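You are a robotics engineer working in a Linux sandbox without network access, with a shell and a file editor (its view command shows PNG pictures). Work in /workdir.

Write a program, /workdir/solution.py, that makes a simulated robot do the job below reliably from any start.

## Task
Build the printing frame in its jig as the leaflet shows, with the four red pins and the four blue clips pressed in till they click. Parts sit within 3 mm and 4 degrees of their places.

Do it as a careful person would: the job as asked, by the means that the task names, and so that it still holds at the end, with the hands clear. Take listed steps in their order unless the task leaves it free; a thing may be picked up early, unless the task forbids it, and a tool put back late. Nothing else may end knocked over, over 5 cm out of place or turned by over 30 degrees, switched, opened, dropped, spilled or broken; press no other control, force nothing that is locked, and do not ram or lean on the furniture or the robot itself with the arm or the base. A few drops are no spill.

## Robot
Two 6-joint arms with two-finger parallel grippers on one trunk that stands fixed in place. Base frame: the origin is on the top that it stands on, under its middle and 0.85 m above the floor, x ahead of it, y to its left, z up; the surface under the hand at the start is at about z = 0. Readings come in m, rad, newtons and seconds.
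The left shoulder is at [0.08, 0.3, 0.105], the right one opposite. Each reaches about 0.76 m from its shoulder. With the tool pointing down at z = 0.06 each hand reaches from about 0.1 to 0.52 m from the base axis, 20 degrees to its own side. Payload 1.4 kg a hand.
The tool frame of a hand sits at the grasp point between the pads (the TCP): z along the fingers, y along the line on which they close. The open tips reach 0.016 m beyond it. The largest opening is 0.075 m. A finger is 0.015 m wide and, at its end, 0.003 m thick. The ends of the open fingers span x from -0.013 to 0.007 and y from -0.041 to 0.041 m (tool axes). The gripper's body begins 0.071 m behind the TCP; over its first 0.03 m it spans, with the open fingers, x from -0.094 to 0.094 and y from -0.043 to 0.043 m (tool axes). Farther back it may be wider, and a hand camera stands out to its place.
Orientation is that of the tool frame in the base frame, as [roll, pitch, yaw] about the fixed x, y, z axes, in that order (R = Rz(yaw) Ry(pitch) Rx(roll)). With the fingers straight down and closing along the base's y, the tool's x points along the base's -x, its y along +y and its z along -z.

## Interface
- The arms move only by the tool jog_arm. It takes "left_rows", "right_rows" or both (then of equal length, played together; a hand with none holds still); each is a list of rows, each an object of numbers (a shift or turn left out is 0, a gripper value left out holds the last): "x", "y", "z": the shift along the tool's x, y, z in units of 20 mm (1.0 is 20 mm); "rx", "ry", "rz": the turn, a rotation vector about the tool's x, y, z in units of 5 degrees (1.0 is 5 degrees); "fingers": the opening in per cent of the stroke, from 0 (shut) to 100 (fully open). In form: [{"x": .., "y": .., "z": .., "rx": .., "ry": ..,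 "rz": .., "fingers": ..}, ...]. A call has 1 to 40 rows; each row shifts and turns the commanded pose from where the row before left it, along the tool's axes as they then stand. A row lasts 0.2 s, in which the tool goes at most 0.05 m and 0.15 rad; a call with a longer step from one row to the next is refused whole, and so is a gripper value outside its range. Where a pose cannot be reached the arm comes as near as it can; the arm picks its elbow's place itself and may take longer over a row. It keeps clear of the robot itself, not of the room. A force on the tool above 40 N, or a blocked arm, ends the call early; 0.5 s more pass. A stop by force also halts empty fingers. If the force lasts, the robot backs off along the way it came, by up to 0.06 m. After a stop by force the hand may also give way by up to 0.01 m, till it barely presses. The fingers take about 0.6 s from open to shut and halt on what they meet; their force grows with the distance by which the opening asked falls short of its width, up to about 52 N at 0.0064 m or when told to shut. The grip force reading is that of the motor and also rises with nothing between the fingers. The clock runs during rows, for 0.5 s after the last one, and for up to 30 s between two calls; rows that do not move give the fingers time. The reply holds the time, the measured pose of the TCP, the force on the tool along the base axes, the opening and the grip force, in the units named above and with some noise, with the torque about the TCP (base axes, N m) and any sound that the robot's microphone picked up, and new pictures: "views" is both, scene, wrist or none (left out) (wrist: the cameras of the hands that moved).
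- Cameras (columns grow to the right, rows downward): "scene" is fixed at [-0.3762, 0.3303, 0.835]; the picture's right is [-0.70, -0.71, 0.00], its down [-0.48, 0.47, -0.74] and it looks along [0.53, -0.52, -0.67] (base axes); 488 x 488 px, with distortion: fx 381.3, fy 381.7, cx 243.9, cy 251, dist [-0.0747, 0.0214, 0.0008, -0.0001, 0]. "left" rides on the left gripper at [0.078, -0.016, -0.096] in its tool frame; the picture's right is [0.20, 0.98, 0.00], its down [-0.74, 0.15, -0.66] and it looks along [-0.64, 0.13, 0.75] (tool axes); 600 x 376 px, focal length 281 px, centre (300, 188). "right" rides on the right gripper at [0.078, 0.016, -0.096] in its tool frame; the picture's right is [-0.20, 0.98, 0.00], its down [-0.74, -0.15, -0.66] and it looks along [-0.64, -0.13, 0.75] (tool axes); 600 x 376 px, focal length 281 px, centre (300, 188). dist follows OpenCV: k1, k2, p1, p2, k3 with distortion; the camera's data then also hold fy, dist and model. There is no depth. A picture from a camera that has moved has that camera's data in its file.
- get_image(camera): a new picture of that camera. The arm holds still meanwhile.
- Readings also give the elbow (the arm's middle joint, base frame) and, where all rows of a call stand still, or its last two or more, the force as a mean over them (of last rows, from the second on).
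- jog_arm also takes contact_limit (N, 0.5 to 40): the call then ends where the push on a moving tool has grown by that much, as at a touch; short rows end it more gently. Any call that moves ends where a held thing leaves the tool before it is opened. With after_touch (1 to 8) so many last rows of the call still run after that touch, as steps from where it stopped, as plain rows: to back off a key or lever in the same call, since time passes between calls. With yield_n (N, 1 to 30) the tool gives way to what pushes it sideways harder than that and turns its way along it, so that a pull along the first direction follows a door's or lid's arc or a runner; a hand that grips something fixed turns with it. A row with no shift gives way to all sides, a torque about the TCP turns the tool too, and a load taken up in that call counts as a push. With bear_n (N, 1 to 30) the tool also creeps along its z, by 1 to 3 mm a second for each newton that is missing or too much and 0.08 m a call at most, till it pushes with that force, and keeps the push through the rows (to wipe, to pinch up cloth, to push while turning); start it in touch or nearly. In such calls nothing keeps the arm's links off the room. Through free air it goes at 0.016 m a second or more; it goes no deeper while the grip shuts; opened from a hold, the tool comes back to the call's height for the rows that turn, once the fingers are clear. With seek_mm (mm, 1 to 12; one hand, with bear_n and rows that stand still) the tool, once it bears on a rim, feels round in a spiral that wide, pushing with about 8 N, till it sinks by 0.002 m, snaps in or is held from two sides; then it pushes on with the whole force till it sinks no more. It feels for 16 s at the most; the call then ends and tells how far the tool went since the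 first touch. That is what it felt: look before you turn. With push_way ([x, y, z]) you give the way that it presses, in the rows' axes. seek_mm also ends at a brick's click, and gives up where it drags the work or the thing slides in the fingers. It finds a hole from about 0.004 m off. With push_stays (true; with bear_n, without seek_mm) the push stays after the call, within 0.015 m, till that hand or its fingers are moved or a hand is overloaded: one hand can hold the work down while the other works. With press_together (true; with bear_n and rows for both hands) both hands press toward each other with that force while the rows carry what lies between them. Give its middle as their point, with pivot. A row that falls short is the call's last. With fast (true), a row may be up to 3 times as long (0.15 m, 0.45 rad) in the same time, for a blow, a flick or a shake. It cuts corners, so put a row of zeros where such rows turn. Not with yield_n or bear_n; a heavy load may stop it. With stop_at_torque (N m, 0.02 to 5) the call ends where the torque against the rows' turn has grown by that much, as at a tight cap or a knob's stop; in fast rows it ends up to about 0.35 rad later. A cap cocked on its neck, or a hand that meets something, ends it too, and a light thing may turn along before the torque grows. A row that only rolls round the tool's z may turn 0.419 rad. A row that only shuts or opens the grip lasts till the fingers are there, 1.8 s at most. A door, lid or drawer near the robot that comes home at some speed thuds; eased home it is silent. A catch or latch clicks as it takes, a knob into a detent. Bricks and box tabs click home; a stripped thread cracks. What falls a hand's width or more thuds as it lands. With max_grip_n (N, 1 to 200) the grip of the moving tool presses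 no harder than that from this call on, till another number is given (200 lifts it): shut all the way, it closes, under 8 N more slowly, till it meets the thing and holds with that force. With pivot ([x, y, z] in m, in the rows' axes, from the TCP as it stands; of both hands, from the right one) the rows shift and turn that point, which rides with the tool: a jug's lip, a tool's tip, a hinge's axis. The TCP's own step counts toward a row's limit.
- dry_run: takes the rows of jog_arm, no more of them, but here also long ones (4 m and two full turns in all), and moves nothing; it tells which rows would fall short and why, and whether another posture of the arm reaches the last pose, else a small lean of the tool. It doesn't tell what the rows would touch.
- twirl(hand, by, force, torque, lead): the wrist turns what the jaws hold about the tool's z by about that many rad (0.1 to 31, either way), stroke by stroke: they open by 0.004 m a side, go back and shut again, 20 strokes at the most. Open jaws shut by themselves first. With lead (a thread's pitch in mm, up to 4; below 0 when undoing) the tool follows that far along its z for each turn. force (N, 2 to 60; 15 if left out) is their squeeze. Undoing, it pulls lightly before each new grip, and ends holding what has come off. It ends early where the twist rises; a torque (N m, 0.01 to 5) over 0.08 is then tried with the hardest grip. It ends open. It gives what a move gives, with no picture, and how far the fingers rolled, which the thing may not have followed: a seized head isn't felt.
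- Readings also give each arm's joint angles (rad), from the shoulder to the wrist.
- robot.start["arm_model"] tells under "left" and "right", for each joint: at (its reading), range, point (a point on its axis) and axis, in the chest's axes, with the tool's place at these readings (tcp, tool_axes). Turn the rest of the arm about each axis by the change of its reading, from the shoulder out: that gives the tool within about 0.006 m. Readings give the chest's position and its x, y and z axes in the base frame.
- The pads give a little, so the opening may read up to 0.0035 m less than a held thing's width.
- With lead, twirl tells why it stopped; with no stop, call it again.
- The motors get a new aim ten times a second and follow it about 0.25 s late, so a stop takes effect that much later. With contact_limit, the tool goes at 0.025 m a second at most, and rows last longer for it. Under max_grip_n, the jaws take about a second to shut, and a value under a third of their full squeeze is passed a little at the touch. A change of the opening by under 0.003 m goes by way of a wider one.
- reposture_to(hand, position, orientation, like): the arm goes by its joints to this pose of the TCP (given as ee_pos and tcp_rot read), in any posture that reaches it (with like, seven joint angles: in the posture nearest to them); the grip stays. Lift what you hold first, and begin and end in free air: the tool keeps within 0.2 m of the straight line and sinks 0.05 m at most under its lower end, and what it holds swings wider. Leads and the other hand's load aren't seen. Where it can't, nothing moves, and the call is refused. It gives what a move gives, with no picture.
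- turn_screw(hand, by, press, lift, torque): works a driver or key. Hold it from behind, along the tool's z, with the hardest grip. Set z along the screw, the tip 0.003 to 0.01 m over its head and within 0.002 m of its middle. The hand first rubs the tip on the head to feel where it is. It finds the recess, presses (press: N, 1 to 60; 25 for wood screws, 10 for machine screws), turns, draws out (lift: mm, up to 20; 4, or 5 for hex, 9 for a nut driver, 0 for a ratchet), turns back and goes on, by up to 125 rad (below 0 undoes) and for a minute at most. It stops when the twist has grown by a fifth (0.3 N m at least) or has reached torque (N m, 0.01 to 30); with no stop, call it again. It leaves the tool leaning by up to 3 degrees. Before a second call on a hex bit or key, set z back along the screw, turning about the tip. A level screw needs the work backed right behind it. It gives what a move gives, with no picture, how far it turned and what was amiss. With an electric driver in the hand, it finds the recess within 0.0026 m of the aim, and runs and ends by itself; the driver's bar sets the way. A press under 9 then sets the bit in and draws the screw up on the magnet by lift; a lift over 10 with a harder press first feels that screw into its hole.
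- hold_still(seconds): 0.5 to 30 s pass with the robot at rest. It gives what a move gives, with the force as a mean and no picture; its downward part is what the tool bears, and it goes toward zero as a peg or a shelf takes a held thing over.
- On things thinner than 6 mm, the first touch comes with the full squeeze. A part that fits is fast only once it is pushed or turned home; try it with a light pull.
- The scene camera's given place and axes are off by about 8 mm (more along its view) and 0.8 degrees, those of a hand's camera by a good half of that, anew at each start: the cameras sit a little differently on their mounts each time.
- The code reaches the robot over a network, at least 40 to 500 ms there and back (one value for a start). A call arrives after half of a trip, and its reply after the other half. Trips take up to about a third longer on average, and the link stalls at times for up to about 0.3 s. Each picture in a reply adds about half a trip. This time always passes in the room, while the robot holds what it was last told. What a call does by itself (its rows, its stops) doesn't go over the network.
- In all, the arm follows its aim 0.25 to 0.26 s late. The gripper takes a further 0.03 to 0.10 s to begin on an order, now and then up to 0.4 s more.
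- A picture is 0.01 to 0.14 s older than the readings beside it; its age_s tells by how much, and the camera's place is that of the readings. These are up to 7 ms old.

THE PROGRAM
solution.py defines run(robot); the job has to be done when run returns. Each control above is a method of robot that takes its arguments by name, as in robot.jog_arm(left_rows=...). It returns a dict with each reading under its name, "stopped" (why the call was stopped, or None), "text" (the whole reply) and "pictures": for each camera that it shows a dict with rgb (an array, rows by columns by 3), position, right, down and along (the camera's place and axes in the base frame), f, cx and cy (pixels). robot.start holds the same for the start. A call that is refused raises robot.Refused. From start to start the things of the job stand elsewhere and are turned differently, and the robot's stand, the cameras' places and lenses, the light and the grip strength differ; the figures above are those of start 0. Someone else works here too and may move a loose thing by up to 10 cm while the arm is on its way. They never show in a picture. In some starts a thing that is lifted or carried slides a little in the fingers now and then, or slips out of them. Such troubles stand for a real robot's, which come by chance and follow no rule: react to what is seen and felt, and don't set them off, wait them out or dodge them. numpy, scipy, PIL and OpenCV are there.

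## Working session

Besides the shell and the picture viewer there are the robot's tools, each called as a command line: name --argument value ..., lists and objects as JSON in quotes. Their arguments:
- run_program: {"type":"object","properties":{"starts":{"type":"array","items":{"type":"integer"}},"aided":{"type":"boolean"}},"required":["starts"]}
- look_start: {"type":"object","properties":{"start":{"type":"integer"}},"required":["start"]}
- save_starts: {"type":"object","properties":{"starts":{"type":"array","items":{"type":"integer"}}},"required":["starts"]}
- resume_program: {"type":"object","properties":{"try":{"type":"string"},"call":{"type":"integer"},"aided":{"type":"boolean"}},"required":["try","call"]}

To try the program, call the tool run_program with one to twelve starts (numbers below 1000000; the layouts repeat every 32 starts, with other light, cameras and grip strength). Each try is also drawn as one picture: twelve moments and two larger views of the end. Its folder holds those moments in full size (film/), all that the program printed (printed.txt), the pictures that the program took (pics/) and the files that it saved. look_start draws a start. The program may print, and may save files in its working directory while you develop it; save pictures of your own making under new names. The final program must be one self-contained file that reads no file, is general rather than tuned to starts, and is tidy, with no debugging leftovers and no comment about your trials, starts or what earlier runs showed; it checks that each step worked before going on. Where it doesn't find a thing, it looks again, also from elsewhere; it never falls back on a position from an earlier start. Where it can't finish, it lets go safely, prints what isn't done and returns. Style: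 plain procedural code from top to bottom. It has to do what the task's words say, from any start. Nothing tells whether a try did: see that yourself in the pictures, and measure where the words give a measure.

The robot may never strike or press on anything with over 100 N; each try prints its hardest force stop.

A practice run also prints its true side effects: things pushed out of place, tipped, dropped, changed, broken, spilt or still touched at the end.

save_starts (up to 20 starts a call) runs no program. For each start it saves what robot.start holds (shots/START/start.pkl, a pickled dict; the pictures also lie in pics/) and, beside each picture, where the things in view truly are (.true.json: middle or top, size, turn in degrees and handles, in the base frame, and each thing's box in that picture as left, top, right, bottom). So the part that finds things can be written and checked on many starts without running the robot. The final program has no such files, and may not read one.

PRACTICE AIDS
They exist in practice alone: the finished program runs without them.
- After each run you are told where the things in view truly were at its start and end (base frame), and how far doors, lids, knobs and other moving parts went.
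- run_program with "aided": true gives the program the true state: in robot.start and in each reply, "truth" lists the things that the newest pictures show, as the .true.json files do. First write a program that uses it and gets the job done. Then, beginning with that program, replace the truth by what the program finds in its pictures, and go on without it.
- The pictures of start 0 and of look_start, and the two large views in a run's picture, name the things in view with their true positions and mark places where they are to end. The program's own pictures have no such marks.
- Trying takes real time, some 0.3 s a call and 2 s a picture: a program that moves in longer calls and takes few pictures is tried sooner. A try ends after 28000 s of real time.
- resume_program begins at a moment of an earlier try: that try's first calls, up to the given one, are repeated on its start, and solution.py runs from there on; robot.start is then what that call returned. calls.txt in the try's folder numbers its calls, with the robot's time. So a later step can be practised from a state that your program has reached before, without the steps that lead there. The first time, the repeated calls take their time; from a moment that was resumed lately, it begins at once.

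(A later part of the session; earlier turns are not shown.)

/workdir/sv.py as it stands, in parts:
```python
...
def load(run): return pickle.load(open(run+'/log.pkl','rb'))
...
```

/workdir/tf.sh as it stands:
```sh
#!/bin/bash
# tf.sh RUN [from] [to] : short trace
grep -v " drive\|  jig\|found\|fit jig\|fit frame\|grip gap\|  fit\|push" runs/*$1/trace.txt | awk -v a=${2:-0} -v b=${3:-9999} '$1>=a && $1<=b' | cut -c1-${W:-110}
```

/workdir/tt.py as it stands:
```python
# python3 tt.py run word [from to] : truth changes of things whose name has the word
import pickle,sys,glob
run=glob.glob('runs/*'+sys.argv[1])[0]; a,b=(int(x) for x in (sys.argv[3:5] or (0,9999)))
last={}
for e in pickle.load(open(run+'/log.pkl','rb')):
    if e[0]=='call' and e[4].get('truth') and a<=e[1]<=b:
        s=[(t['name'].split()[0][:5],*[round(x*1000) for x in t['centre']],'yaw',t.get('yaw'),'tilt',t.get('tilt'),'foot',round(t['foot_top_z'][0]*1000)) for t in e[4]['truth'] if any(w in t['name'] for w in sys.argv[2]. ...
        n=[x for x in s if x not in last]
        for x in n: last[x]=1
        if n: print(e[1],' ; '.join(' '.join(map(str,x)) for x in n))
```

```bash
cd /workdir; ls runs | tail -15; ls -la runs/024_start13 | head -20; du -sh runs; df -h . | tail -1; ./tf.sh 024_start13 | grep -v "  at" | tail -120
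```

```text
022_start1
023_start0
023_start12
023_start2
023_start3
024_start0
024_start13
024_start17
024_start18
024_start19
024_start23
024_start3
024_start5
024_start6
024_start8
total 7296
drwxr-xr-x  4 agent agent    4096 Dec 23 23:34 .
drwxr-xr-x 55 agent agent    4096 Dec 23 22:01 ..
-rw-r--r--  1 agent agent   14037 Jan  1  1970 calls.txt
-rw-r--r--  1 agent agent  153864 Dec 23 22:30 ck_116.pkl
-rw-r--r--  1 agent agent  154224 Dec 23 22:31 ck_127.pkl
-rw-r--r--  1 agent agent  154222 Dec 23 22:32 ck_146.pkl
-rw-r--r--  1 agent agent  154969 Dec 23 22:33 ck_162.pkl
-rw-r--r--  1 agent agent  154975 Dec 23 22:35 ck_193.pkl
-rw-r--r--  1 agent agent  155454 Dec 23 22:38 ck_248.pkl
-rw-r--r--  1 agent agent  153016 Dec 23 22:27 ck_61.pkl
-rw-r--r--  1 agent agent  153866 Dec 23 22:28 ck_82.pkl
drwxr-xr-x  2 agent agent    4096 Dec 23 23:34 film
-rw-r--r--  1 agent agent 1459375 Jan  1  1970 film.png
-rw-r--r--  1 agent agent 4527805 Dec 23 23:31 log.pkl
drwxr-xr-x  2 agent agent   24576 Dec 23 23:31 pics
-rw-r--r--  1 agent agent      49 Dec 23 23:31 printed.txt
-rw-r--r--  1 agent agent   93561 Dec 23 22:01 solution.py
-rw-r--r--  1 agent agent   70880 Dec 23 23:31 trace.txt
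1.4G	runs
/dev/vda        252G  2.9G   79G   4% /
17 100s errors 0 -0 2 8 -11 -0 / -1 2 -2 -80 -15 -16 / -4 -3 -7 2 4 5 /
48 293s errors 20 0 0 2 -8 0 / 28 5 -2 17 -48 -17 / -1 6 2 3 -4 -3 /
61 407s CHECKPOINT survey
61 407s plan long bar 148 -519 20 tilt 2 right cost 1.3 skew 0 tooltilt 2 open 46 1
63 425s plan long bar 149 -520 23 tilt 2 right cost 1.3 skew 0 tooltilt 2 open 46 1
68 435s goal 416 -153 16 seat
80 464s sits long bar True 1.0 1.4 2.2 | 0.2 -1.1 0.0
82 468s sits long bar True -0.3 0.6 -2.0 | 0.9 0.3 -0.1
82 468s CHECKPOINT long bar
82 468s plan long bar 280 -466 22 tilt 0 right cost 0.6 skew 0 tooltilt 0 open 46 1
83 477s plan long bar 281 -466 22 tilt 1 right cost 0.6 skew 0 tooltilt 1 open 46 1
90 490s STOPPED stopped in row 8 (right hand): the held thing left the tool; the commanded pose is now the mea
91 492s STUCK the right arm was stopped: stopped in row 8 (right hand): the held thing left the tool; the comm
96 512s plan long bar 278 -469 24 tilt 0 right cost 0.6 skew 0 tooltilt 0 open 46 1
97 522s plan long bar 279 -470 23 tilt 0 right cost 0.6 skew 0 tooltilt 0 open 46 1
102 534s goal 246 -153 16 seat
114 564s sits long bar True 1.4 0.6 2.3 | 0.4 -0.8 -0.4
116 568s sits long bar True -0.6 0.6 -1.1 | 0.6 0.2 -0.3
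116 568s CHECKPOINT long bar
116 568s plan short bar 434 -426 18 tilt 0 right cost 0.5 skew 0 tooltilt 0 open 46 1
117 575s plan short bar 434 -424 18 tilt 0 right cost 0.5 skew 0 tooltilt 0 open 46 1
121 584s goal 330 -268 16 seat
125 600s sits short bar True -0.2 0.9 0.2 | 0.4 -0.3 -0.1
127 604s sits short bar True -0.1 1.0 -0.8 | 0.5 -0.1 -0.2
127 604s CHECKPOINT short bar
127 604s plan short bar 434 -359 18 tilt 0 right cost 0.7 skew 0 tooltilt 0 open 46 1
128 609s plan short bar 435 -360 19 tilt 0 right cost 0.7 skew 0 tooltilt 0 open 46 1
133 619s goal 332 -38 16 seat
144 647s sits short bar True -0.9 -0.2 0.1 | 0.2 0.3 -0.1
146 651s sits short bar True -1.2 -0.3 -0.9 | -0.1 0.2 0.0
146 651s CHECKPOINT short bar
146 651s plan pin 267 70 17 tilt 0 right cost 1.1 skew 0 tooltilt 10 open 34 18
147 656s plan pin 267 71 17 tilt 0 right cost 1.1 skew 0 tooltilt 10 open 34 18
151 665s goal 415 -267 27 seat
157 683s sits pin True 0.9 1.2 0.7 | 0.4 -0.2 0.4
159 687s SOUND snap
162 692s CHECKPOINT pin
162 692s plan pin 189 22 17 tilt 0 right cost 0.7 skew 0 tooltilt 0 open 34 18
163 700s plan pin 188 24 17 tilt 0 right cost 0.7 skew 0 tooltilt 0 open 34 18
167 708s goal 245 -267 27 seat
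178 734s sits pin True 0.1 0.5 -0.2 | 0.0 0.2 -0.1
185 747s sits pin True 0.4 -0.2 -6.2 | 0.1 0.3 -60.3
185 747s press right tilt 6
191 759s SOUND snap
193 764s CHECKPOINT pin
193 764s plan pin 261 221 8 tilt 50 left cost 6.6 skew 0 tooltilt 24 open 34 18
196 787s plan pin 260 218 11 tilt 51 left cost 6.6 skew 0 tooltilt 11 open 34 18
198 798s plan pin 261 218 9 tilt 51 left cost 6.6 skew 0 tooltilt 24 open 34 18
200 809s plan pin 260 218 11 tilt 52 left cost 6.6 skew 0 tooltilt 24 open 34 18
208 825s STUCK the fingers missed the pin
210 829s plan pin 251 111 15 tilt 0 left cost 1.7 skew 0 tooltilt 10 open 34 18
211 837s plan pin 249 110 15 tilt 0 left cost 1.7 skew 0 tooltilt 10 open 34 18
219 851s goal 418 -37 27 seat
230 876s sits pin True -0.0 0.4 4.7 | 0.3 0.1 0.4
236 888s SHORT far as the arm can: row 1 (row 1: the arm can't take that pose from this posture; short by 0.0 
238 892s sits pin True 3.2 -0.0 -4.1 | -0.3 0.6 80.6
238 892s press left tilt 20
246 910s SOUND snap
248 915s CHECKPOINT pin
248 915s plan pin 260 218 11 tilt 52 left cost 7.1 skew 0 tooltilt 24 open 34 18
249 922s STUCK the pin is no longer where it was
432 2248s STUCK the right arm has no place to look from
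455 2415s STUCK the left arm has no place to look from
514 2843s STUCK the left arm has no place to look from
539 3031s STUCK the left arm has no place to look from
564 3215s STUCK the left arm has no place to look from
588 3381s STUCK the left arm has no place to look from
613 3553s STUCK the left arm has no place to look from
637 3720s STUCK the left arm has no place to look from
661 3888s STUCK the left arm has no place to look from
686 4063s STUCK the left arm has no place to look from
```

```bash
cd /workdir; for s in 0 3 5 6 8 17 18 19 23; do echo "== $s"; ls -la --time-style=full-iso runs/024_start$s | awk '{print $5,$7,$9}' | tail -n +4 | tr '\n' ';' | cut -c1-500; echo; tail -2 runs/024_start$s/trace.txt | cut -c1-150; done; free -m; uptime
```

```text
== 0
4096 22:05:35.440121224 .link;4096 22:05:35.435317602 pics;0 22:00:19.612109681 printed.txt;93561 22:00:19.004361502 solution.py;5176 22:05:35.500121226 trace.txt;

55 306s   drive l 28 err 1.2 1.2 1.0 | -0.3 0.2 -0.1 dq -1 -1 5 2 2 -2 bias 1 -2 3 -4 -0 3 way --++--
56 313s   drive l 28 err 0.7 0.9 -0.4 | -0.3 0.3 -0.2 dq -1 -1 2 -8 3 -0 bias 1 -2 3 -2 -1 3 way ++--++
== 3
4096 22:05:25.796120872 .link;4096 22:05:25.794721826 pics;0 22:00:18.807289424 printed.txt;93561 22:00:18.155914943 solution.py;5460 22:05:25.820120873 trace.txt;

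51 311s   drive l 19 err -1.6 2.2 1.2 | -0.1 -0.3 -0.4 dq -1 10 -11 1 -6 -7 bias -0 -0 2 -2 -0 3 way -+---+
52 313s   drive l 6 err -0.6 -2.5 -0.9 | 0.0 0.1 0.3 dq -1 -11 13 -1 1 4 bias -0 2 -2 -1 -1 2 way +-++++
== 5
4096 22:05:21.652120720 .link;4096 22:05:21.646796664 pics;0 22:00:19.784109687 printed.txt;93561 22:00:19.208109666 solution.py;5291 22:05:21.684120721 trace.txt;

53 305s   drive l 21 err 0.8 -1.7 1.4 | 0.3 0.3 0.1 dq 2 -3 9 -2 5 1 bias -1 -1 1 -0 -1 -2 way -+-+++
54 311s   drive l 20 err -1.8 0.4 -1.7 | -0.0 0.1 -0.1 dq 6 10 -12 8 1 7 bias -3 -4 4 -2 -1 -3 way --++--
== 6
4096 22:05:24.376120820 .link;4096 22:05:24.369646091 pics;0 22:00:42.646987653 printed.txt;93561 22:00:42.073312347 solution.py;5194 22:05:24.400120821 trace.txt;

51 298s   drive l 39 err 1.4 1.0 -0.6 | -0.2 0.3 0.3 dq -2 -1 -2 3 -6 5 bias -2 -1 -0 1 2 -2 way +-+---
53 308s   drive l 35 err -0.2 1.0 0.6 | -0.0 0.2 -0.0 dq -2 4 1 -4 4 -2 bias -1 -2 -1 2 1 -1 way +-++++
== 8
4096 22:05:33.380121149 .link;4096 22:05:33.373148205 pics;0 22:00:41.944110497 printed.txt;93561 22:00:41.359016400 solution.py;5447 22:05:33.416121150 trace.txt;

50 306s   drive l 27 err -0.4 -0.2 0.3 | 0.1 -0.1 -0.0 dq 0 2 -2 3 -2 -2 bias 2 -2 6 -3 -1 3 way +++-++
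51 311s   drive l 16 err 0.3 -0.4 -0.3 | -0.2 -0.1 -0.2 dq -0 -6 2 -0 -0 -2 bias 2 -0 5 -3 -1 3 way +-+---
== 17
4096 22:05:57.088122015 .link;4096 22:05:57.074714212 pics;0 22:00:41.829792082 printed.txt;93561 22:00:41.211439769 solution.py;5088 22:05:57.156122018 trace.txt;

53 323s   drive l 11 err -0.4 2.2 2.6 | -0.5 -0.5 -0.6 dq -6 3 3 4 7 -13 bias 1 -5 5 -2 -3 -0 way ++--+-
55 335s   drive l 33 err -1.4 2.1 -0.4 | -0.2 -0.2 0.3 dq -2 5 -6 -3 -2 5 bias 1 -7 6 -2 -3 -2 way -+++++
== 18
4096 22:05:12.584120389 .link;4096 22:05:12.581478634 pics;0 22:00:19.736109685 printed.txt;93561 22:00:19.074330188 solution.py;5181 22:05:12.604120389 trace.txt;

50 301s   drive l 34 err -1.2 -1.4 1.9 | 0.3 -0.0 -0.1 dq 1 1 7 -2 1 -4 bias 0 -2 1 2 -1 -2 way +++-++
51 304s   drive l 9 err 1.0 -0.7 -1.5 | -0.2 0.2 -0.4 dq -0 -6 2 -2 2 -5 bias 0 -1 0 3 -2 -0 way -+-++-
== 19
4096 22:06:03.780122260 .link;4096 22:06:01.908122192 pics;0 22:00:42.089423346 printed.txt;93561 22:00:41.475940253 solution.py;5091 22:25:03.304163909 trace.txt;

53 314s   drive l 34 err -0.0 -0.7 -0.7 | 0.3 -0.1 0.4 dq 1 -2 -2 -2 1 5 bias 2 2 -5 4 -2 3 way +-+---
54 320s   drive l 21 err -1.4 1.0 0.4 | -0.1 0.2 -0.1 dq 6 1 4 0 -5 5 bias 0 1 -6 4 -1 2 way ++--+-
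== 23
4096 22:05:57.152122018 .link;4096 22:05:57.134305358 pics;0 22:01:05.215734878 printed.txt;93561 22:01:04.594570605 solution.py;5408 22:05:57.192122019 trace.txt;

54 312s   drive l 16 err -0.1 0.1 1.4 | -0.3 -0.1 -0.3 dq -2 4 -3 3 2 -5 bias -0 -3 4 -0 1 2 way ++----
55 314s   drive l 7 err -0.1 1.0 0.5 | -0.4 -0.0 -0.2 dq -1 2 -2 7 -1 1 bias -0 -3 4 -2 1 2 way ++-+--
               total        used        free      shared  buff/cache   available
Mem:            3984         289        3775          13          86        3695
Swap:              0           0           0
 23:37:36 up  8:10,  0 users,  load average: 0.00, 0.03, 0.27
```

```bash
cd /workdir; dmesg 2>/dev/null | grep -i "killed process" | tail -3 | cut -c1-200; grep -h errors runs/024_*/trace.txt; grep "  jig\|found" runs/024_start13/trace.txt; cat ev.py
```

```text
14 71s errors -0 -0 1 1 -14 -0 / -0 4 -7 -48 11 40 / 2 1 -2 6 1 1 /
48 266s errors 7 0 -1 3 -16 0 / 17 6 -4 2 -20 81 / 1 -2 2 6 1 1 /
17 100s errors 0 -0 2 8 -11 -0 / -1 2 -2 -80 -15 -16 / -4 -3 -7 2 4 5 /
48 293s errors 20 0 0 2 -8 0 / 28 5 -2 17 -48 -17 / -1 6 2 3 -4 -3 /
15 90s errors -0 0 -1 4 -19 -0 / -0 6 10 24 -31 -33 / -3 -2 8 3 1 2 /
47 289s errors -4 -1 -0 1 -15 0 / 1 4 1 -8 -37 11 / -0 -1 2 13 0 0 /
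13 67s errors 0 0 -2 2 -16 -0 / -0 3 13 63 -18 -44 / -1 -6 0 1 3 2 /
41 246s errors -15 -1 -0 0 -23 -0 / -20 -1 5 -26 20 -15 / -0 -9 -5 -1 0 1 /
14 74s errors -0 -0 -1 -1 -13 0 / 0 3 0 3 20 -0 / 5 2 8 -0 3 0 /
46 271s errors 0 6 -1 -0 -18 0 / 14 3 9 13 -19 -66 / -3 1 6 -4 -1 -0 /
16 85s errors 0 0 -2 2 -11 -0 / -0 1 3 41 -16 14 / -0 4 -8 -1 4 4 /
46 266s errors -17 -2 2 -1 -26 -0 / -15 8 2 -64 24 35 / 4 -1 0 10 -6 -6 /
15 86s errors 0 0 -1 0 -15 -0 / -0 3 3 18 -44 11 / 3 -1 8 -5 1 -1 /
45 275s errors -9 -3 1 2 -17 -0 / -13 2 0 -52 2 34 / 1 4 -1 -5 -1 -2 /
14 81s errors -0 -0 -0 2 -6 -0 / -0 -2 -1 6 -29 30 / -1 -1 -0 1 -3 -1 /
48 279s errors 6 -2 -1 -0 -10 -0 / -9 1 0 16 30 5 / 1 -2 9 12 1 1 /
13 69s errors 0 -0 2 -1 -16 0 / 0 6 6 -27 -4 21 / 0 -1 0 1 1 1 /
44 258s errors 6 1 -0 -0 -12 0 / 4 2 1 15 3 3 / -0 1 2 9 -3 -3 /
14 76s errors -0 -0 0 0 -18 -0 / -0 7 2 -3 -30 23 / 1 3 2 -1 0 1 /
46 280s errors 15 0 -2 -2 -0 -0 / -2 -6 -5 63 -1 -8 / 1 -1 5 2 9 7 /
4 15s   jig 4 q1.00/112 -9.6 -4.1 -11.1 | 4.6 -0.5 6.9
6 30s   jig 6 None
8 40s   jig 8 None
9 47s   jig 9 q0.93/185 13.6 -4.2 3.1 | 4.4 -0.7 -0.5
10 53s   jig 10 q0.88/139 -5.2 -8.9 -4.7 | 0.7 0.7 0.4
11 58s   jig 11 q0.86/141 1.0 1.1 0.5 | -0.6 -0.5 0.5
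12 65s   jig 12 q0.99/177 -2.1 -2.6 -0.7 | -0.4 0.3 -0.4
13 74s   jig 13 q0.99/151 3.1 3.3 -1.6 | 0.2 -0.7 0.5
14 83s   jig 14 q0.88/153 0.1 0.3 0.4 | -0.1 0.1 -0.1
15 89s   jig 15 q0.99/169 -0.2 -0.1 -0.1 | -0.0 0.2 0.1
17 100s   jig 17 q0.99/169 0.6 0.4 0.3 | 0.1 -0.1 0.0
36 223s   jig 36 None
38 234s   jig 38 q0.99/124 -3.9 22.6 1.4 | -3.2 -0.7 -1.9
39 240s   jig 39 q0.98/155 -7.2 2.0 -2.4 | -1.7 0.2 -0.0
41 250s   jig 41 q1.00/166 -3.1 9.8 -1.3 | -0.4 0.7 -0.2
43 264s   jig 43 q0.99/150 -0.3 -2.0 0.2 | -0.9 -0.2 0.8
45 275s   jig 45 q0.96/177 -0.5 1.1 -0.0 | -1.0 0.2 0.1
46 281s   jig 46 q0.98/205 -0.7 0.4 0.3 | 0.1 -0.2 0.1
47 287s   jig 47 q0.98/165 -1.2 0.4 1.0 | -0.2 -0.1 0.0
48 293s   jig 48 q1.00/164 -0.1 0.6 0.4 | 0.1 0.2 -0.1
61 407s found jig 331 -153 12 yaw 90 tilt 0
61 407s found long bar 280 -466 22 yaw 90 tilt 0
61 407s found long bar 148 -519 20 yaw 60 tilt 2
61 407s found pin rack 305 147 17 yaw 90 tilt 0
61 407s found short bar 434 -359 18 yaw 180 tilt 0
61 407s found short bar 434 -426 18 yaw -0 tilt 0
61 407s found pin 261 221 8 yaw 88 tilt 50
61 407s found pin 189 22 17 yaw 0 tilt 0
61 407s found pin 267 70 17 yaw 0 tilt 0
61 407s found mesh 421 119 12 yaw 86 tilt 0
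61 407s found clip 558 -500 9 yaw 46 tilt 9
61 407s found clip 549 -605 9 yaw 114 tilt 12
61 407s found clip 329 -629 9 yaw 94 tilt 7
61 407s found clip 463 -632 5 yaw 131 tilt 1
61 407s found pin 251 111 15 yaw 0 tilt 0
312 1390s STUCK no loose pin was found
387 1919s STUCK no loose pin was found
from sv import *
import json,time
from t7 import NAMES
src=open('devrun.py').read(); exec(src[src.index('class U('):src.index('def restore')]); exec(src[src.index('def mm('):src.index('class Rec')])
def true_parts(n):
    T=json.load(open(f'shots/{n%32}/pics/000_scene.true.json'))['things']
    return [(NAMES[t['name']],np.array(t['centre']),t['yaw'],t['tilt']) for t in T if t['name'] in NAMES]
def survey_views(run,job,L,upto):
    V=[]
    for e in L:
        if e[0]=='view' and e[1]<=upto:
            v=view_of(run,L,e[1]); V.append(aim_view(job.arms[e[2]=='left'],v))
    return V
def first_ck(run): return sorted(glob.glob(run+'/ck_*.pkl'),key=lambda f:int(f.split('_')[-1][:-4]))[0]
def compare(run,parts):
    T=true_parts(int(run.split('start')[1])); D=[]
    for k,c,y,t in T:
        c2=[p for p in parts if p.kind==k]
        D.append(min([(length(middle(p)-c),i,p) for i,p in enumerate(c2)] or [(9,0,None)]))
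    off=np.median([middle(p)-c for (d,_,p),(k,c,y,t) in zip(D,T) if d<.03],0); o=[]; used=[]
    for (d,_,p),(k,c,y,t) in zip(D,T):
        if d>.03: o.append('MISS %s %s t%d'%(k,c[:2],t)); continue
        used.append(id(p)); e=middle(p)-c-off; dy=((yaw_of(p.pose)/DEG-y+180)%360-180) if 'bar' in k else 0; dt=tilt_of(p.pose)/DEG-t
        if length(e)>.005 or abs(dy)>3 or abs(dt)>5: o.append('OFF %s %s e %s yaw %.0f tilt %.0f/%d'%(k,c[:2],mm(e,0),dy,dt+t,t))
    o+=['EXTRA %s %s'%(p.kind,middle(p)) for p in parts if id(p) not in used and p.kind!='pin rack']
    if not [p for p in parts if p.kind=='pin rack']: o.append('NO RACK')
    print(run[5:],'off',mm(off,0),*o,sep='\n   ')
if __name__=='__main__':
    for run in sys.argv[2:]:
        ck=first_ck(run); job,_=unpack(ck)
        if sys.argv[1]=='redo':
            L=load(run); V=survey_views(run,job,L,int(ck.split('_')[-1][:-4])); job.parts=[]; t=time.process_time()
            for kind in KINDS: job.parts+=find_parts(job,V,kind,[4*MM])[:lacking(job,kind)]
            print(len(V),'views %.0fs'%(time.process_time()-t))
        compare(run,job.parts)
```

```bash
cd /workdir; export OMP_NUM_THREADS=1; python3 tt.py 024_start13 "pin" 0 260 | cut -c1-220; grep -v "push" runs/024_start13/trace.txt | awk '$1>=193 && $1<=211' | cut -c1-120; python3 sv.py -1.5 024_start13 196,198,200,249
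```

```text
1 red 245 219 12 yaw 165.0 tilt 53 foot -6 ; red 247 73 17 yaw -107.0 tilt 0 foot 0 ; red 169 25 17 yaw -78.0 tilt 0 foot 0 ; red 233 113 17 yaw 134.0 tilt 0 foot 0
151 red 246 72 51 yaw -107.0 tilt 0 foot 35
152 red 396 -262 75 yaw -127.0 tilt 2 foot 58
153 red 398 -265 61 yaw -127.0 tilt 2 foot 44
154 red 396 -263 62 yaw -127.0 tilt 3 foot 45
155 red 396 -263 62 yaw -127.0 tilt 3 foot 44
156 red 396 -265 62 yaw -127.0 tilt 3 foot 45
157 red 397 -264 44 yaw -127.0 tilt 3 foot 27
158 red 397 -264 41 yaw -127.0 tilt 3 foot 23
159 red 397 -264 35 yaw -127.0 tilt 3 foot 18
161 red 397 -266 35 yaw -126.0 tilt 1 foot 18
166 red 168 26 17 yaw -78.0 tilt 1 foot 0
167 red 169 25 53 yaw -78.0 tilt 1 foot 36
168 red 226 -267 74 yaw -139.0 tilt 2 foot 57
169 red 397 -266 35 yaw -126.0 tilt 1 foot 19 ; red 229 -265 61 yaw -138.0 tilt 1 foot 44
170 red 229 -267 61 yaw -137.0 tilt 1 foot 44
171 red 228 -267 62 yaw -137.0 tilt 1 foot 45
172 red 226 -266 60 yaw -138.0 tilt 2 foot 44
173 red 228 -266 62 yaw -138.0 tilt 1 foot 46
174 red 228 -266 62 yaw -138.0 tilt 1 foot 45
175 red 227 -265 61 yaw -138.0 tilt 1 foot 44
176 red 228 -266 60 yaw -138.0 tilt 1 foot 43
177 red 227 -266 60 yaw -138.0 tilt 2 foot 43
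178 red 227 -265 43 yaw -138.0 tilt 1 foot 26
179 red 227 -265 40 yaw -138.0 tilt 1 foot 24
180 red 227 -265 37 yaw -138.0 tilt 2 foot 20
181 red 397 -266 35 yaw -126.0 tilt 0 foot 19
184 red 227 -265 37 yaw -138.0 tilt 1 foot 20
190 red 227 -265 37 yaw -138.0 tilt 0 foot 20
191 red 227 -265 34 yaw -138.0 tilt 0 foot 18
193 red 227 -265 35 yaw -138.0 tilt 0 foot 18
201 red 248 223 12 yaw 174.0 tilt 53 foot -6
202 red 249 223 12 yaw 174.0 tilt 53 foot -6
206 red 249 224 12 yaw 175.0 tilt 53 foot -6
207 red 250 224 12 yaw 175.0 tilt 53 foot -6
208 red 183 250 9 yaw -8.0 tilt 91 foot -3
209 red 47 286 9 yaw 136.0 tilt 91 foot -1
210 red 9 307 9 yaw -33.0 tilt 91 foot -1
218 red 233 113 17 yaw 134.0 tilt 1 foot 0
219 red 233 114 50 yaw 134.0 tilt 1 foot 34
220 red 396 -36 74 yaw 33.0 tilt 1 foot 57
221 red 397 -35 61 yaw 33.0 tilt 2 foot 44
222 red 399 -35 63 yaw 34.0 tilt 1 foot 46
223 red 399 -35 62 yaw 34.0 tilt 0 foot 45
227 red 398 -36 61 yaw 33.0 tilt 0 foot 44
228 red 397 -33 59 yaw 34.0 tilt 1 foot 42
229 red 397 -33 62 yaw 34.0 tilt 0 foot 46
230 red 396 -265 35 yaw -125.0 tilt 0 foot 19 ; red 398 -35 48 yaw 34.0 tilt 0 foot 31
231 red 398 -35 40 yaw 34.0 tilt 0 foot 24
232 red 398 -35 40 yaw 34.0 tilt 0 foot 23
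234 red 397 -265 35 yaw -125.0 tilt 0 foot 19
245 red 398 -35 37 yaw 34.0 tilt 1 foot 21
246 red 398 -35 36 yaw 34.0 tilt 2 foot 19
247 red 398 -35 36 yaw 34.0 tilt 1 foot 19
193 764s   drive r 9 err -0.1 -0.2 -0.7 | 0.2 -0.0 0.1 dq 1 -0 -3 3 -3 3 bias 1 -1 -5 5 1 -2 way +--+-+
193 764s CHECKPOINT pin
193 764s plan pin 261 221 8 tilt 50 left cost 6.6 skew 0 tooltilt 24 open 34 18
194 772s   drive r 31 err 1.8 1.6 0.2 | -0.3 0.2 -0.1 dq 3 -5 8 -1 4 1 bias -0 0 -7 5 0 -2 way --+-+-
196 787s   drive l 49 err 9.1 -1.8 3.7 | 0.4 1.8 -0.6 dq 22 3 13 -27 38 13 bias -7 -4 -4 4 -1 -8 way -++-++
196 787s   fit pin pic 196 q1.00/35 -2.8 2.8 0.5 | 1.1 -1.3 0.1
196 787s plan pin 260 218 11 tilt 51 left cost 6.6 skew 0 tooltilt 11 open 34 18
198 798s   drive l 29 err -7.3 5.5 -0.6 | -0.9 -1.4 -0.8 dq 15 3 -8 -14 24 0 bias -10 -5 -1 8 -5 -8 way +++---
198 798s   fit pin pic 198 q1.00/51 -0.1 -1.8 0.1 | -0.9 1.2 -0.1
198 798s plan pin 261 218 9 tilt 51 left cost 6.6 skew 0 tooltilt 24 open 34 18
200 809s   drive l 30 err 4.4 -1.2 2.9 | 0.6 1.1 -0.0 dq 8 4 11 -15 25 7 bias -12 -6 -4 12 -9 -10 way -++-++
200 809s   fit pin pic 200 q1.00/36 -0.7 1.8 0.2 | 1.1 0.4 -0.0
200 809s plan pin 260 218 11 tilt 52 left cost 6.6 skew 0 tooltilt 24 open 34 18
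201 811s   drive l 5 err 12.0 -5.0 -6.7 | 1.4 3.0 -0.4 dq 9 2 -20 21 61 -0 bias -14 -7 -0 8 -13 -10 way +++-++
202 813s   drive l 4 err 11.8 -5.2 -6.4 | 0.5 3.4 -0.7 dq 9 -16 -6 6 61 1 bias -17 -3 1 6 -16 -10 way --+--+
203 815s   drive l 4 err 11.7 -5.1 -6.4 | 0.5 3.5 -0.5 dq 7 -17 -5 5 63 2 bias -18 1 2 6 -20 -10 way -++--+
204 817s   drive l 4 err 11.6 -4.5 -6.2 | 0.9 3.8 -0.3 dq 2 -11 -5 4 69 0 bias -19 3 3 5 -20 -10 way -++--+
205 819s   drive l 7 err 12.8 -5.8 -20.4 | 0.5 4.2 -0.2 dq -10 -31 -46 60 69 -8 bias -19 3 3 5 -20 -10 way +++--+
206 822s   drive l 6 err 13.3 -6.1 -20.1 | 0.7 4.3 -0.2 dq -9 -29 -46 60 71 -7 bias -19 3 3 5 -20 -10 way +++--+
207 824s   drive l 6 err 13.6 -6.1 -20.0 | 0.7 4.5 -0.2 dq -10 -29 -44 58 75 -9 bias -19 3 3 5 -20 -10 way +++--+
208 825s STUCK the fingers missed the pin
210 829s   drive l 7 err 1.2 2.6 7.2 | 0.5 0.6 0.0 dq 2 16 21 -33 14 1 bias -19 -0 -0 9 -20 -10 way -+-+--
210 829s plan pin 251 111 15 tilt 0 left cost 1.7 skew 0 tooltilt 10 open 34 18
211 837s   drive l 25 err -0.7 -0.5 6.1 | -0.4 0.6 0.5 dq -7 11 14 -16 8 1 bias -17 -3 -4 12 -20 -10 way -++---
211 837s   fit pin pic 211 q1.00/37 -1.4 -0.8 0.0 | 0.3 0.2 0.0
211 837s plan pin 249 110 15 tilt 0 left cost 1.7 skew 0 tooltilt 10 open 34 18
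```

View /workdir/v/a.png

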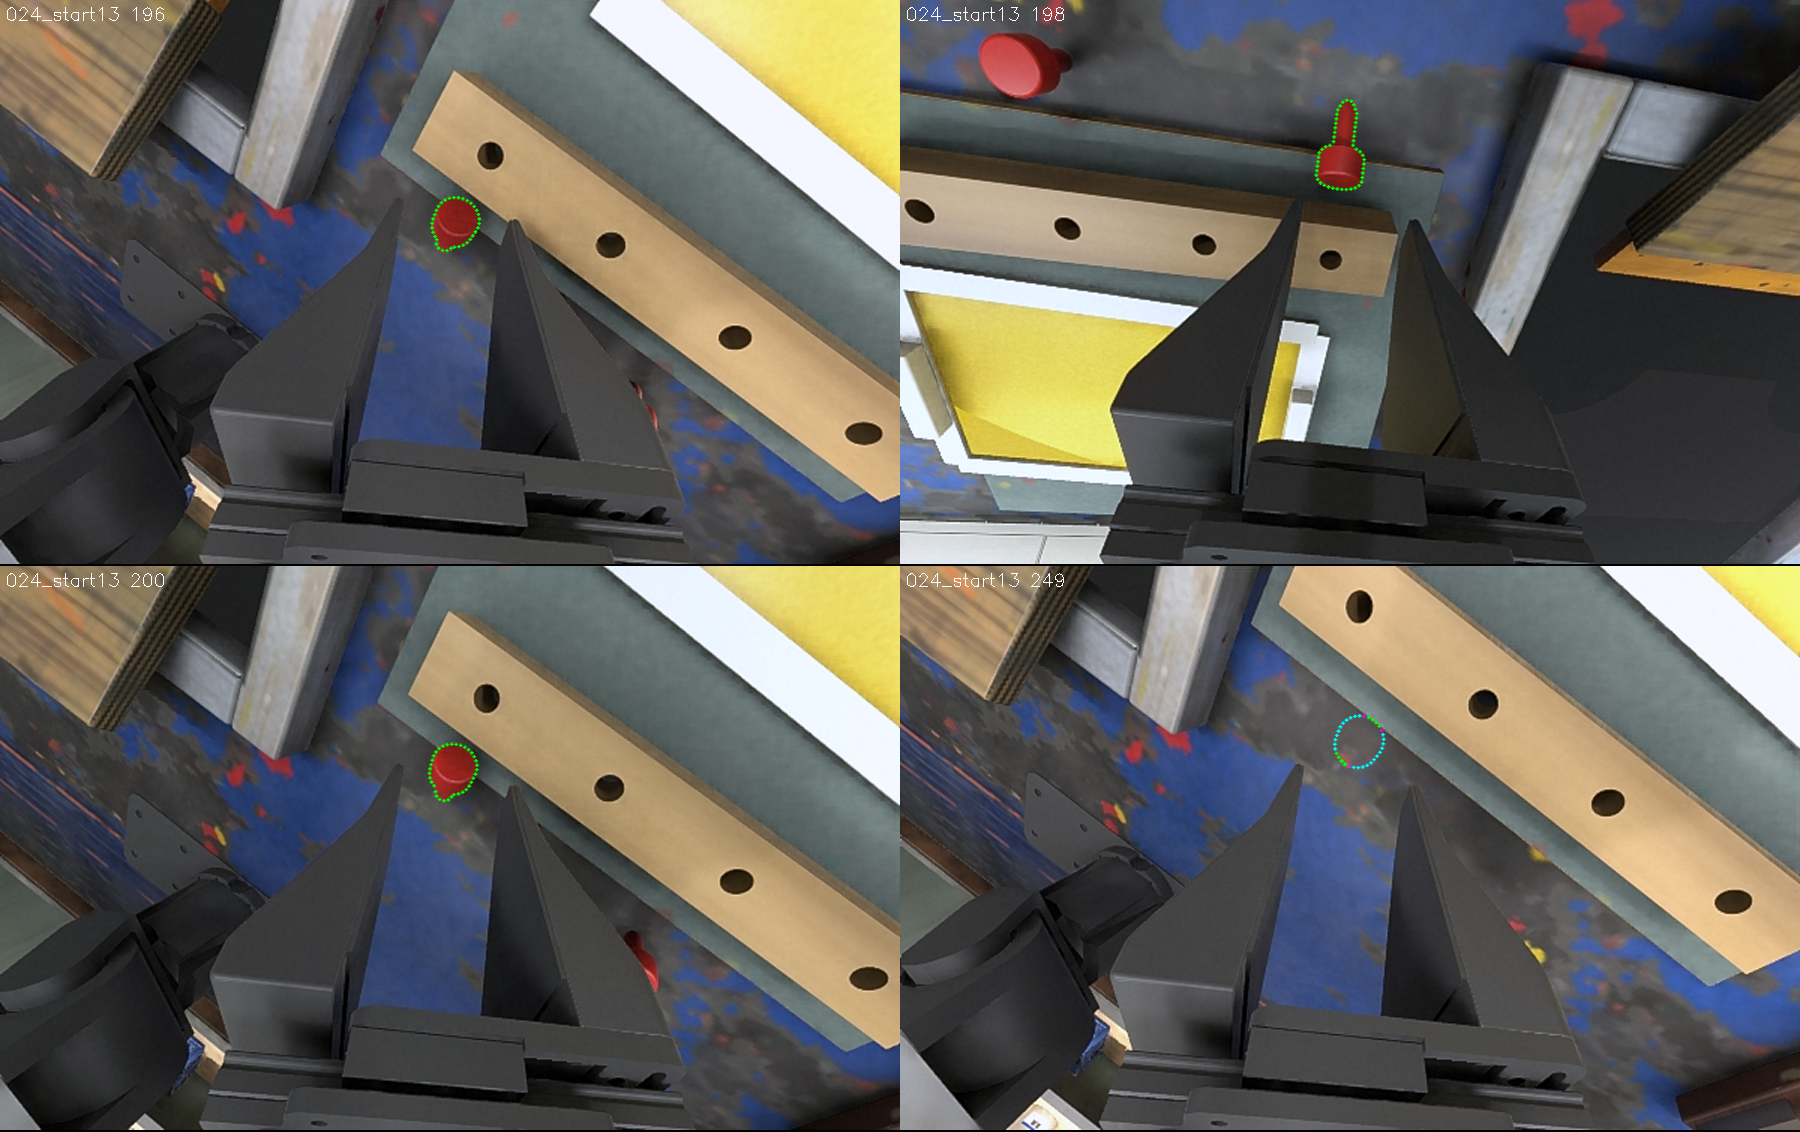

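```bash
cd /workdir; export OMP_NUM_THREADS=1; python3 - <<'E'
import json,pickle,numpy as np
from dbg import *
seen=set()
for c in('scene','left','right'):
  for t in json.load(open(f'shots/13/pics/000_{c}.true.json'))['things']:
    if t['name'] not in seen and not any(w in t['name'] for w in('pin','clip','bar')): seen.add(t['name']); print({k:v for k,v in t.items() if k not in('box',)})
L=pickle.load(open('runs/024_start13/log.pkl','rb'))
for e in L:
    if e[0]=='call' and e[1] in(195,196,197,198,200,201,204,207): r=e[4]; print(e[1],np.round(r['left_ee_pos'],3),np.round(r['left_joint angles'],2),r['left_force'],r['left_torque'],r['left_elbow'],[ (t['name'],t['centre']) for t in r.get('truth',[]) if 'squee' in t['name'] or 'screen' in t['name']])
    if e[0]=='view' and e[1] in (196,198,200): print('tool',e[3]['tool'][:3].round(2).tolist())
E
```

```text
{'name': 'yellow mesh panel', 'centre': [0.405, 0.119, 0.016], 'size': [0.21, 0.15, 0.015], 'yaw': -93.0, 'tilt': 0, 'foot_top_z': [0.008, 0.023]}
{'name': 'mesh panel board', 'centre': [0.387, 0.145, 0.016], 'size': [0.24, 0.27, 0.032], 'yaw': -90.0, 'tilt': 0, 'foot_top_z': [0.0, 0.032]}
{'name': 'sample screen', 'centre': [0.425, 0.47, 0.013], 'size': [0.36, 0.44, 0.025], 'yaw': -90.0, 'tilt': 0, 'foot_top_z': [0.0, 0.027]}
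195 [0.326 0.336 0.139] [ 0.18  0.01  0.    1.83  1.34  1.83 -1.31] [3.2, -0.5, 1.3] [-0.05, -0.03, 0.06] [0.0808, 0.296, 0.3689] [('small squeegee', [0.237, 0.47, 0.034]), ('sample screen', [0.425, 0.47, 0.013])]
196 [0.269 0.2   0.068] [ 0.88 -0.    0.    2.18  1.25  1.94 -1.96] [0.4, 0.4, 1.4] [0.02, 0.05, 0.03] [0.072, 0.2852, 0.3689] [('small squeegee', [0.237, 0.47, 0.034])]
tool [[0.95, 0.3, 0.05, 0.28], [0.26, -0.87, 0.42, 0.21], [0.17, -0.39, -0.9, 0.06]]
197 [0.262 0.225 0.087] [0.32 0.11 0.   1.9  1.3  1.59 0.23] [-0.1, -0.2, 0.9] [0.05, 0.06, -0.05] [0.1067, 0.284, 0.3669] [('small squeegee', [0.237, 0.47, 0.034])]
198 [0.263 0.224 0.07 ] [0.32 0.13 0.   1.95 1.23 1.59 0.23] [-0.5, -1.1, 1.1] [0.12, 0.05, -0.1] [0.1111, 0.2832, 0.3669] [('small squeegee', [0.237, 0.47, 0.034])]
tool [[-0.98, 0.05, -0.17, 0.28], [0.04, 1.0, 0.03, 0.22], [0.17, 0.02, -0.98, 0.07]]
200 [0.264 0.195 0.069] [ 0.9   0.01  0.    2.16  1.28  1.92 -1.95] [-0.7, -0.6, 1.1] [0.04, 0.04, 0.06] [0.0741, 0.283, 0.3691] [('small squeegee', [0.237, 0.47, 0.034])]
tool [[0.96, 0.29, 0.04, 0.28], [0.25, -0.87, 0.42, 0.2], [0.16, -0.4, -0.91, 0.07]]
201 [0.267 0.207 0.056] [ 0.87  0.02  0.    2.22  1.22  1.95 -1.96] [-3.5, -4.6, 11.7] [-0.15, 0.04, 0.0] [0.0757, 0.2811, 0.3691] [('small squeegee', [0.237, 0.47, 0.034])]
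204 [0.266 0.205 0.055] [ 0.89  0.    0.    2.24  1.2   1.95 -1.96] [-1.5, 0.6, 13.8] [-0.16, -0.05, -0.01] [0.073, 0.2839, 0.369] [('small squeegee', [0.237, 0.47, 0.034])]
207 [0.265 0.209 0.052] [ 0.88 -0.01  0.    2.26  1.18  1.96 -1.96] [-6.9, -8.1, 25.9] [-0.37, -0.02, -0.12] [0.0709, 0.2861, 0.369] [('small squeegee', [0.237, 0.47, 0.034])]
```

View /workdir/runs/024_start13/film.png

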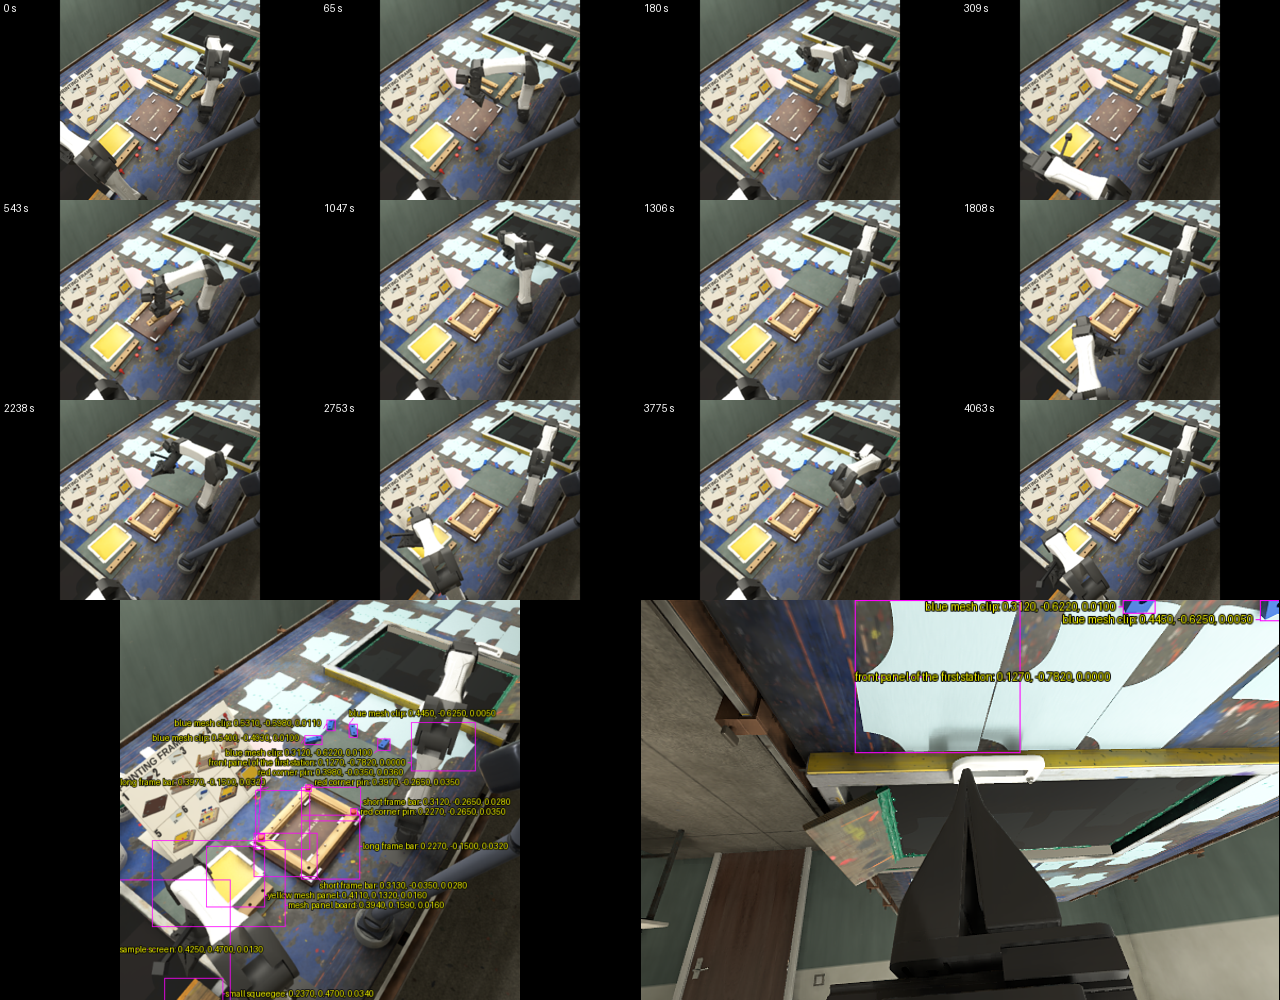

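```bash
cd /workdir; export OMP_NUM_THREADS=1; python3 - <<'E'
import pickle
L=pickle.load(open('runs/024_start13/log.pkl','rb'))
for e in L:
    if e[0]=='call' and e[1] in(89,90,91,194): r=e[4]; print(e[1],r['left_ee_pos'],r['left_joint angles'], r['stopped'])
E
/usr/bin/time -v python3 ev.py redo runs/024_start13 2>&1 | grep -v "^\s[A-LN-Z]\|Major\|Minor"; grep -n "\.rgb\|keyed\|smoothed" src/*.py
```

```text
89 [0.1494, 0.6303, 0.2241] [-1.274, 0.105, 0.0, 1.328, 1.279, 1.634, -0.017] None
90 [0.15, 0.6302, 0.2243] [-1.274, 0.105, 0.0, 1.328, 1.279, 1.632, -0.016] stopped in row 8 (right hand): the held thing left the tool; the commanded pose is now the measured one
91 [0.15, 0.6302, 0.2243] [-1.274, 0.105, 0.0, 1.328, 1.279, 1.632, -0.016] None
194 [0.1495, 0.6303, 0.2241] [-1.274, 0.105, 0.0, 1.328, 1.279, 1.632, -0.017] None
bash: line 190: /usr/bin/time: No such file or directory
src/30_edges.py:11:    size = np.array(view.rgb.shape[1::-1])
src/30_edges.py:20:def smoothed(view):
src/30_edges.py:21:    if "smooth" not in view.keyed:
src/30_edges.py:22:        view.keyed["smooth"] = cv2.GaussianBlur(view.rgb, (0, 0), 0.6)
src/30_edges.py:23:    return view.keyed["smooth"]
src/30_edges.py:103:    profile = sum(sample(smoothed(view), line + s * side) for s in (-1.2, 0, 1.2)) / 3
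src/32_search.py:8:    if colour not in view.keyed:
src/32_search.py:10:        hsv = cv2.cvtColor(cv2.GaussianBlur(view.rgb.astype(np.float32), (0, 0), 0.8), cv2.COLOR_RGB2HSV)
src/32_search.py:12:        view.keyed[colour] = np.clip(np.min([2 - 1.5 * off / leeway, 0.5 + (saturation - palest) / 0.1,
src/32_search.py:15:    return view.keyed[colour]
src/32_search.py:20:    if "unblocked" not in view.keyed:
src/32_search.py:21:        height, width = view.rgb.shape[:2]
src/32_search.py:25:        view.keyed["unblocked"] = cv2.resize(np.float32(~blocked).reshape(pixels.shape[:2]), (width, height))
src/32_search.py:26:    return view.keyed["unblocked"]
src/32_search.py:31:    mask = np.ones(view.rgb.shape[:2], np.float32)
src/35_looking.py:21:        rgb=picture["rgb"], focal=picture["f"], centre=np.array([picture["cx"], picture["cy"]]) - 0.5, keyed={},
src/35_looking.py:23:    grey = np.median(view.rgb[cv2.erode(1 - unblocked(view), np.ones((41, 41))) > 0.9] + 3.0, axis=0)
src/35_looking.py:24:    view.rgb = np.float32(view.rgb * np.clip(grey.mean() / grey, 0.85, 1.15))
```

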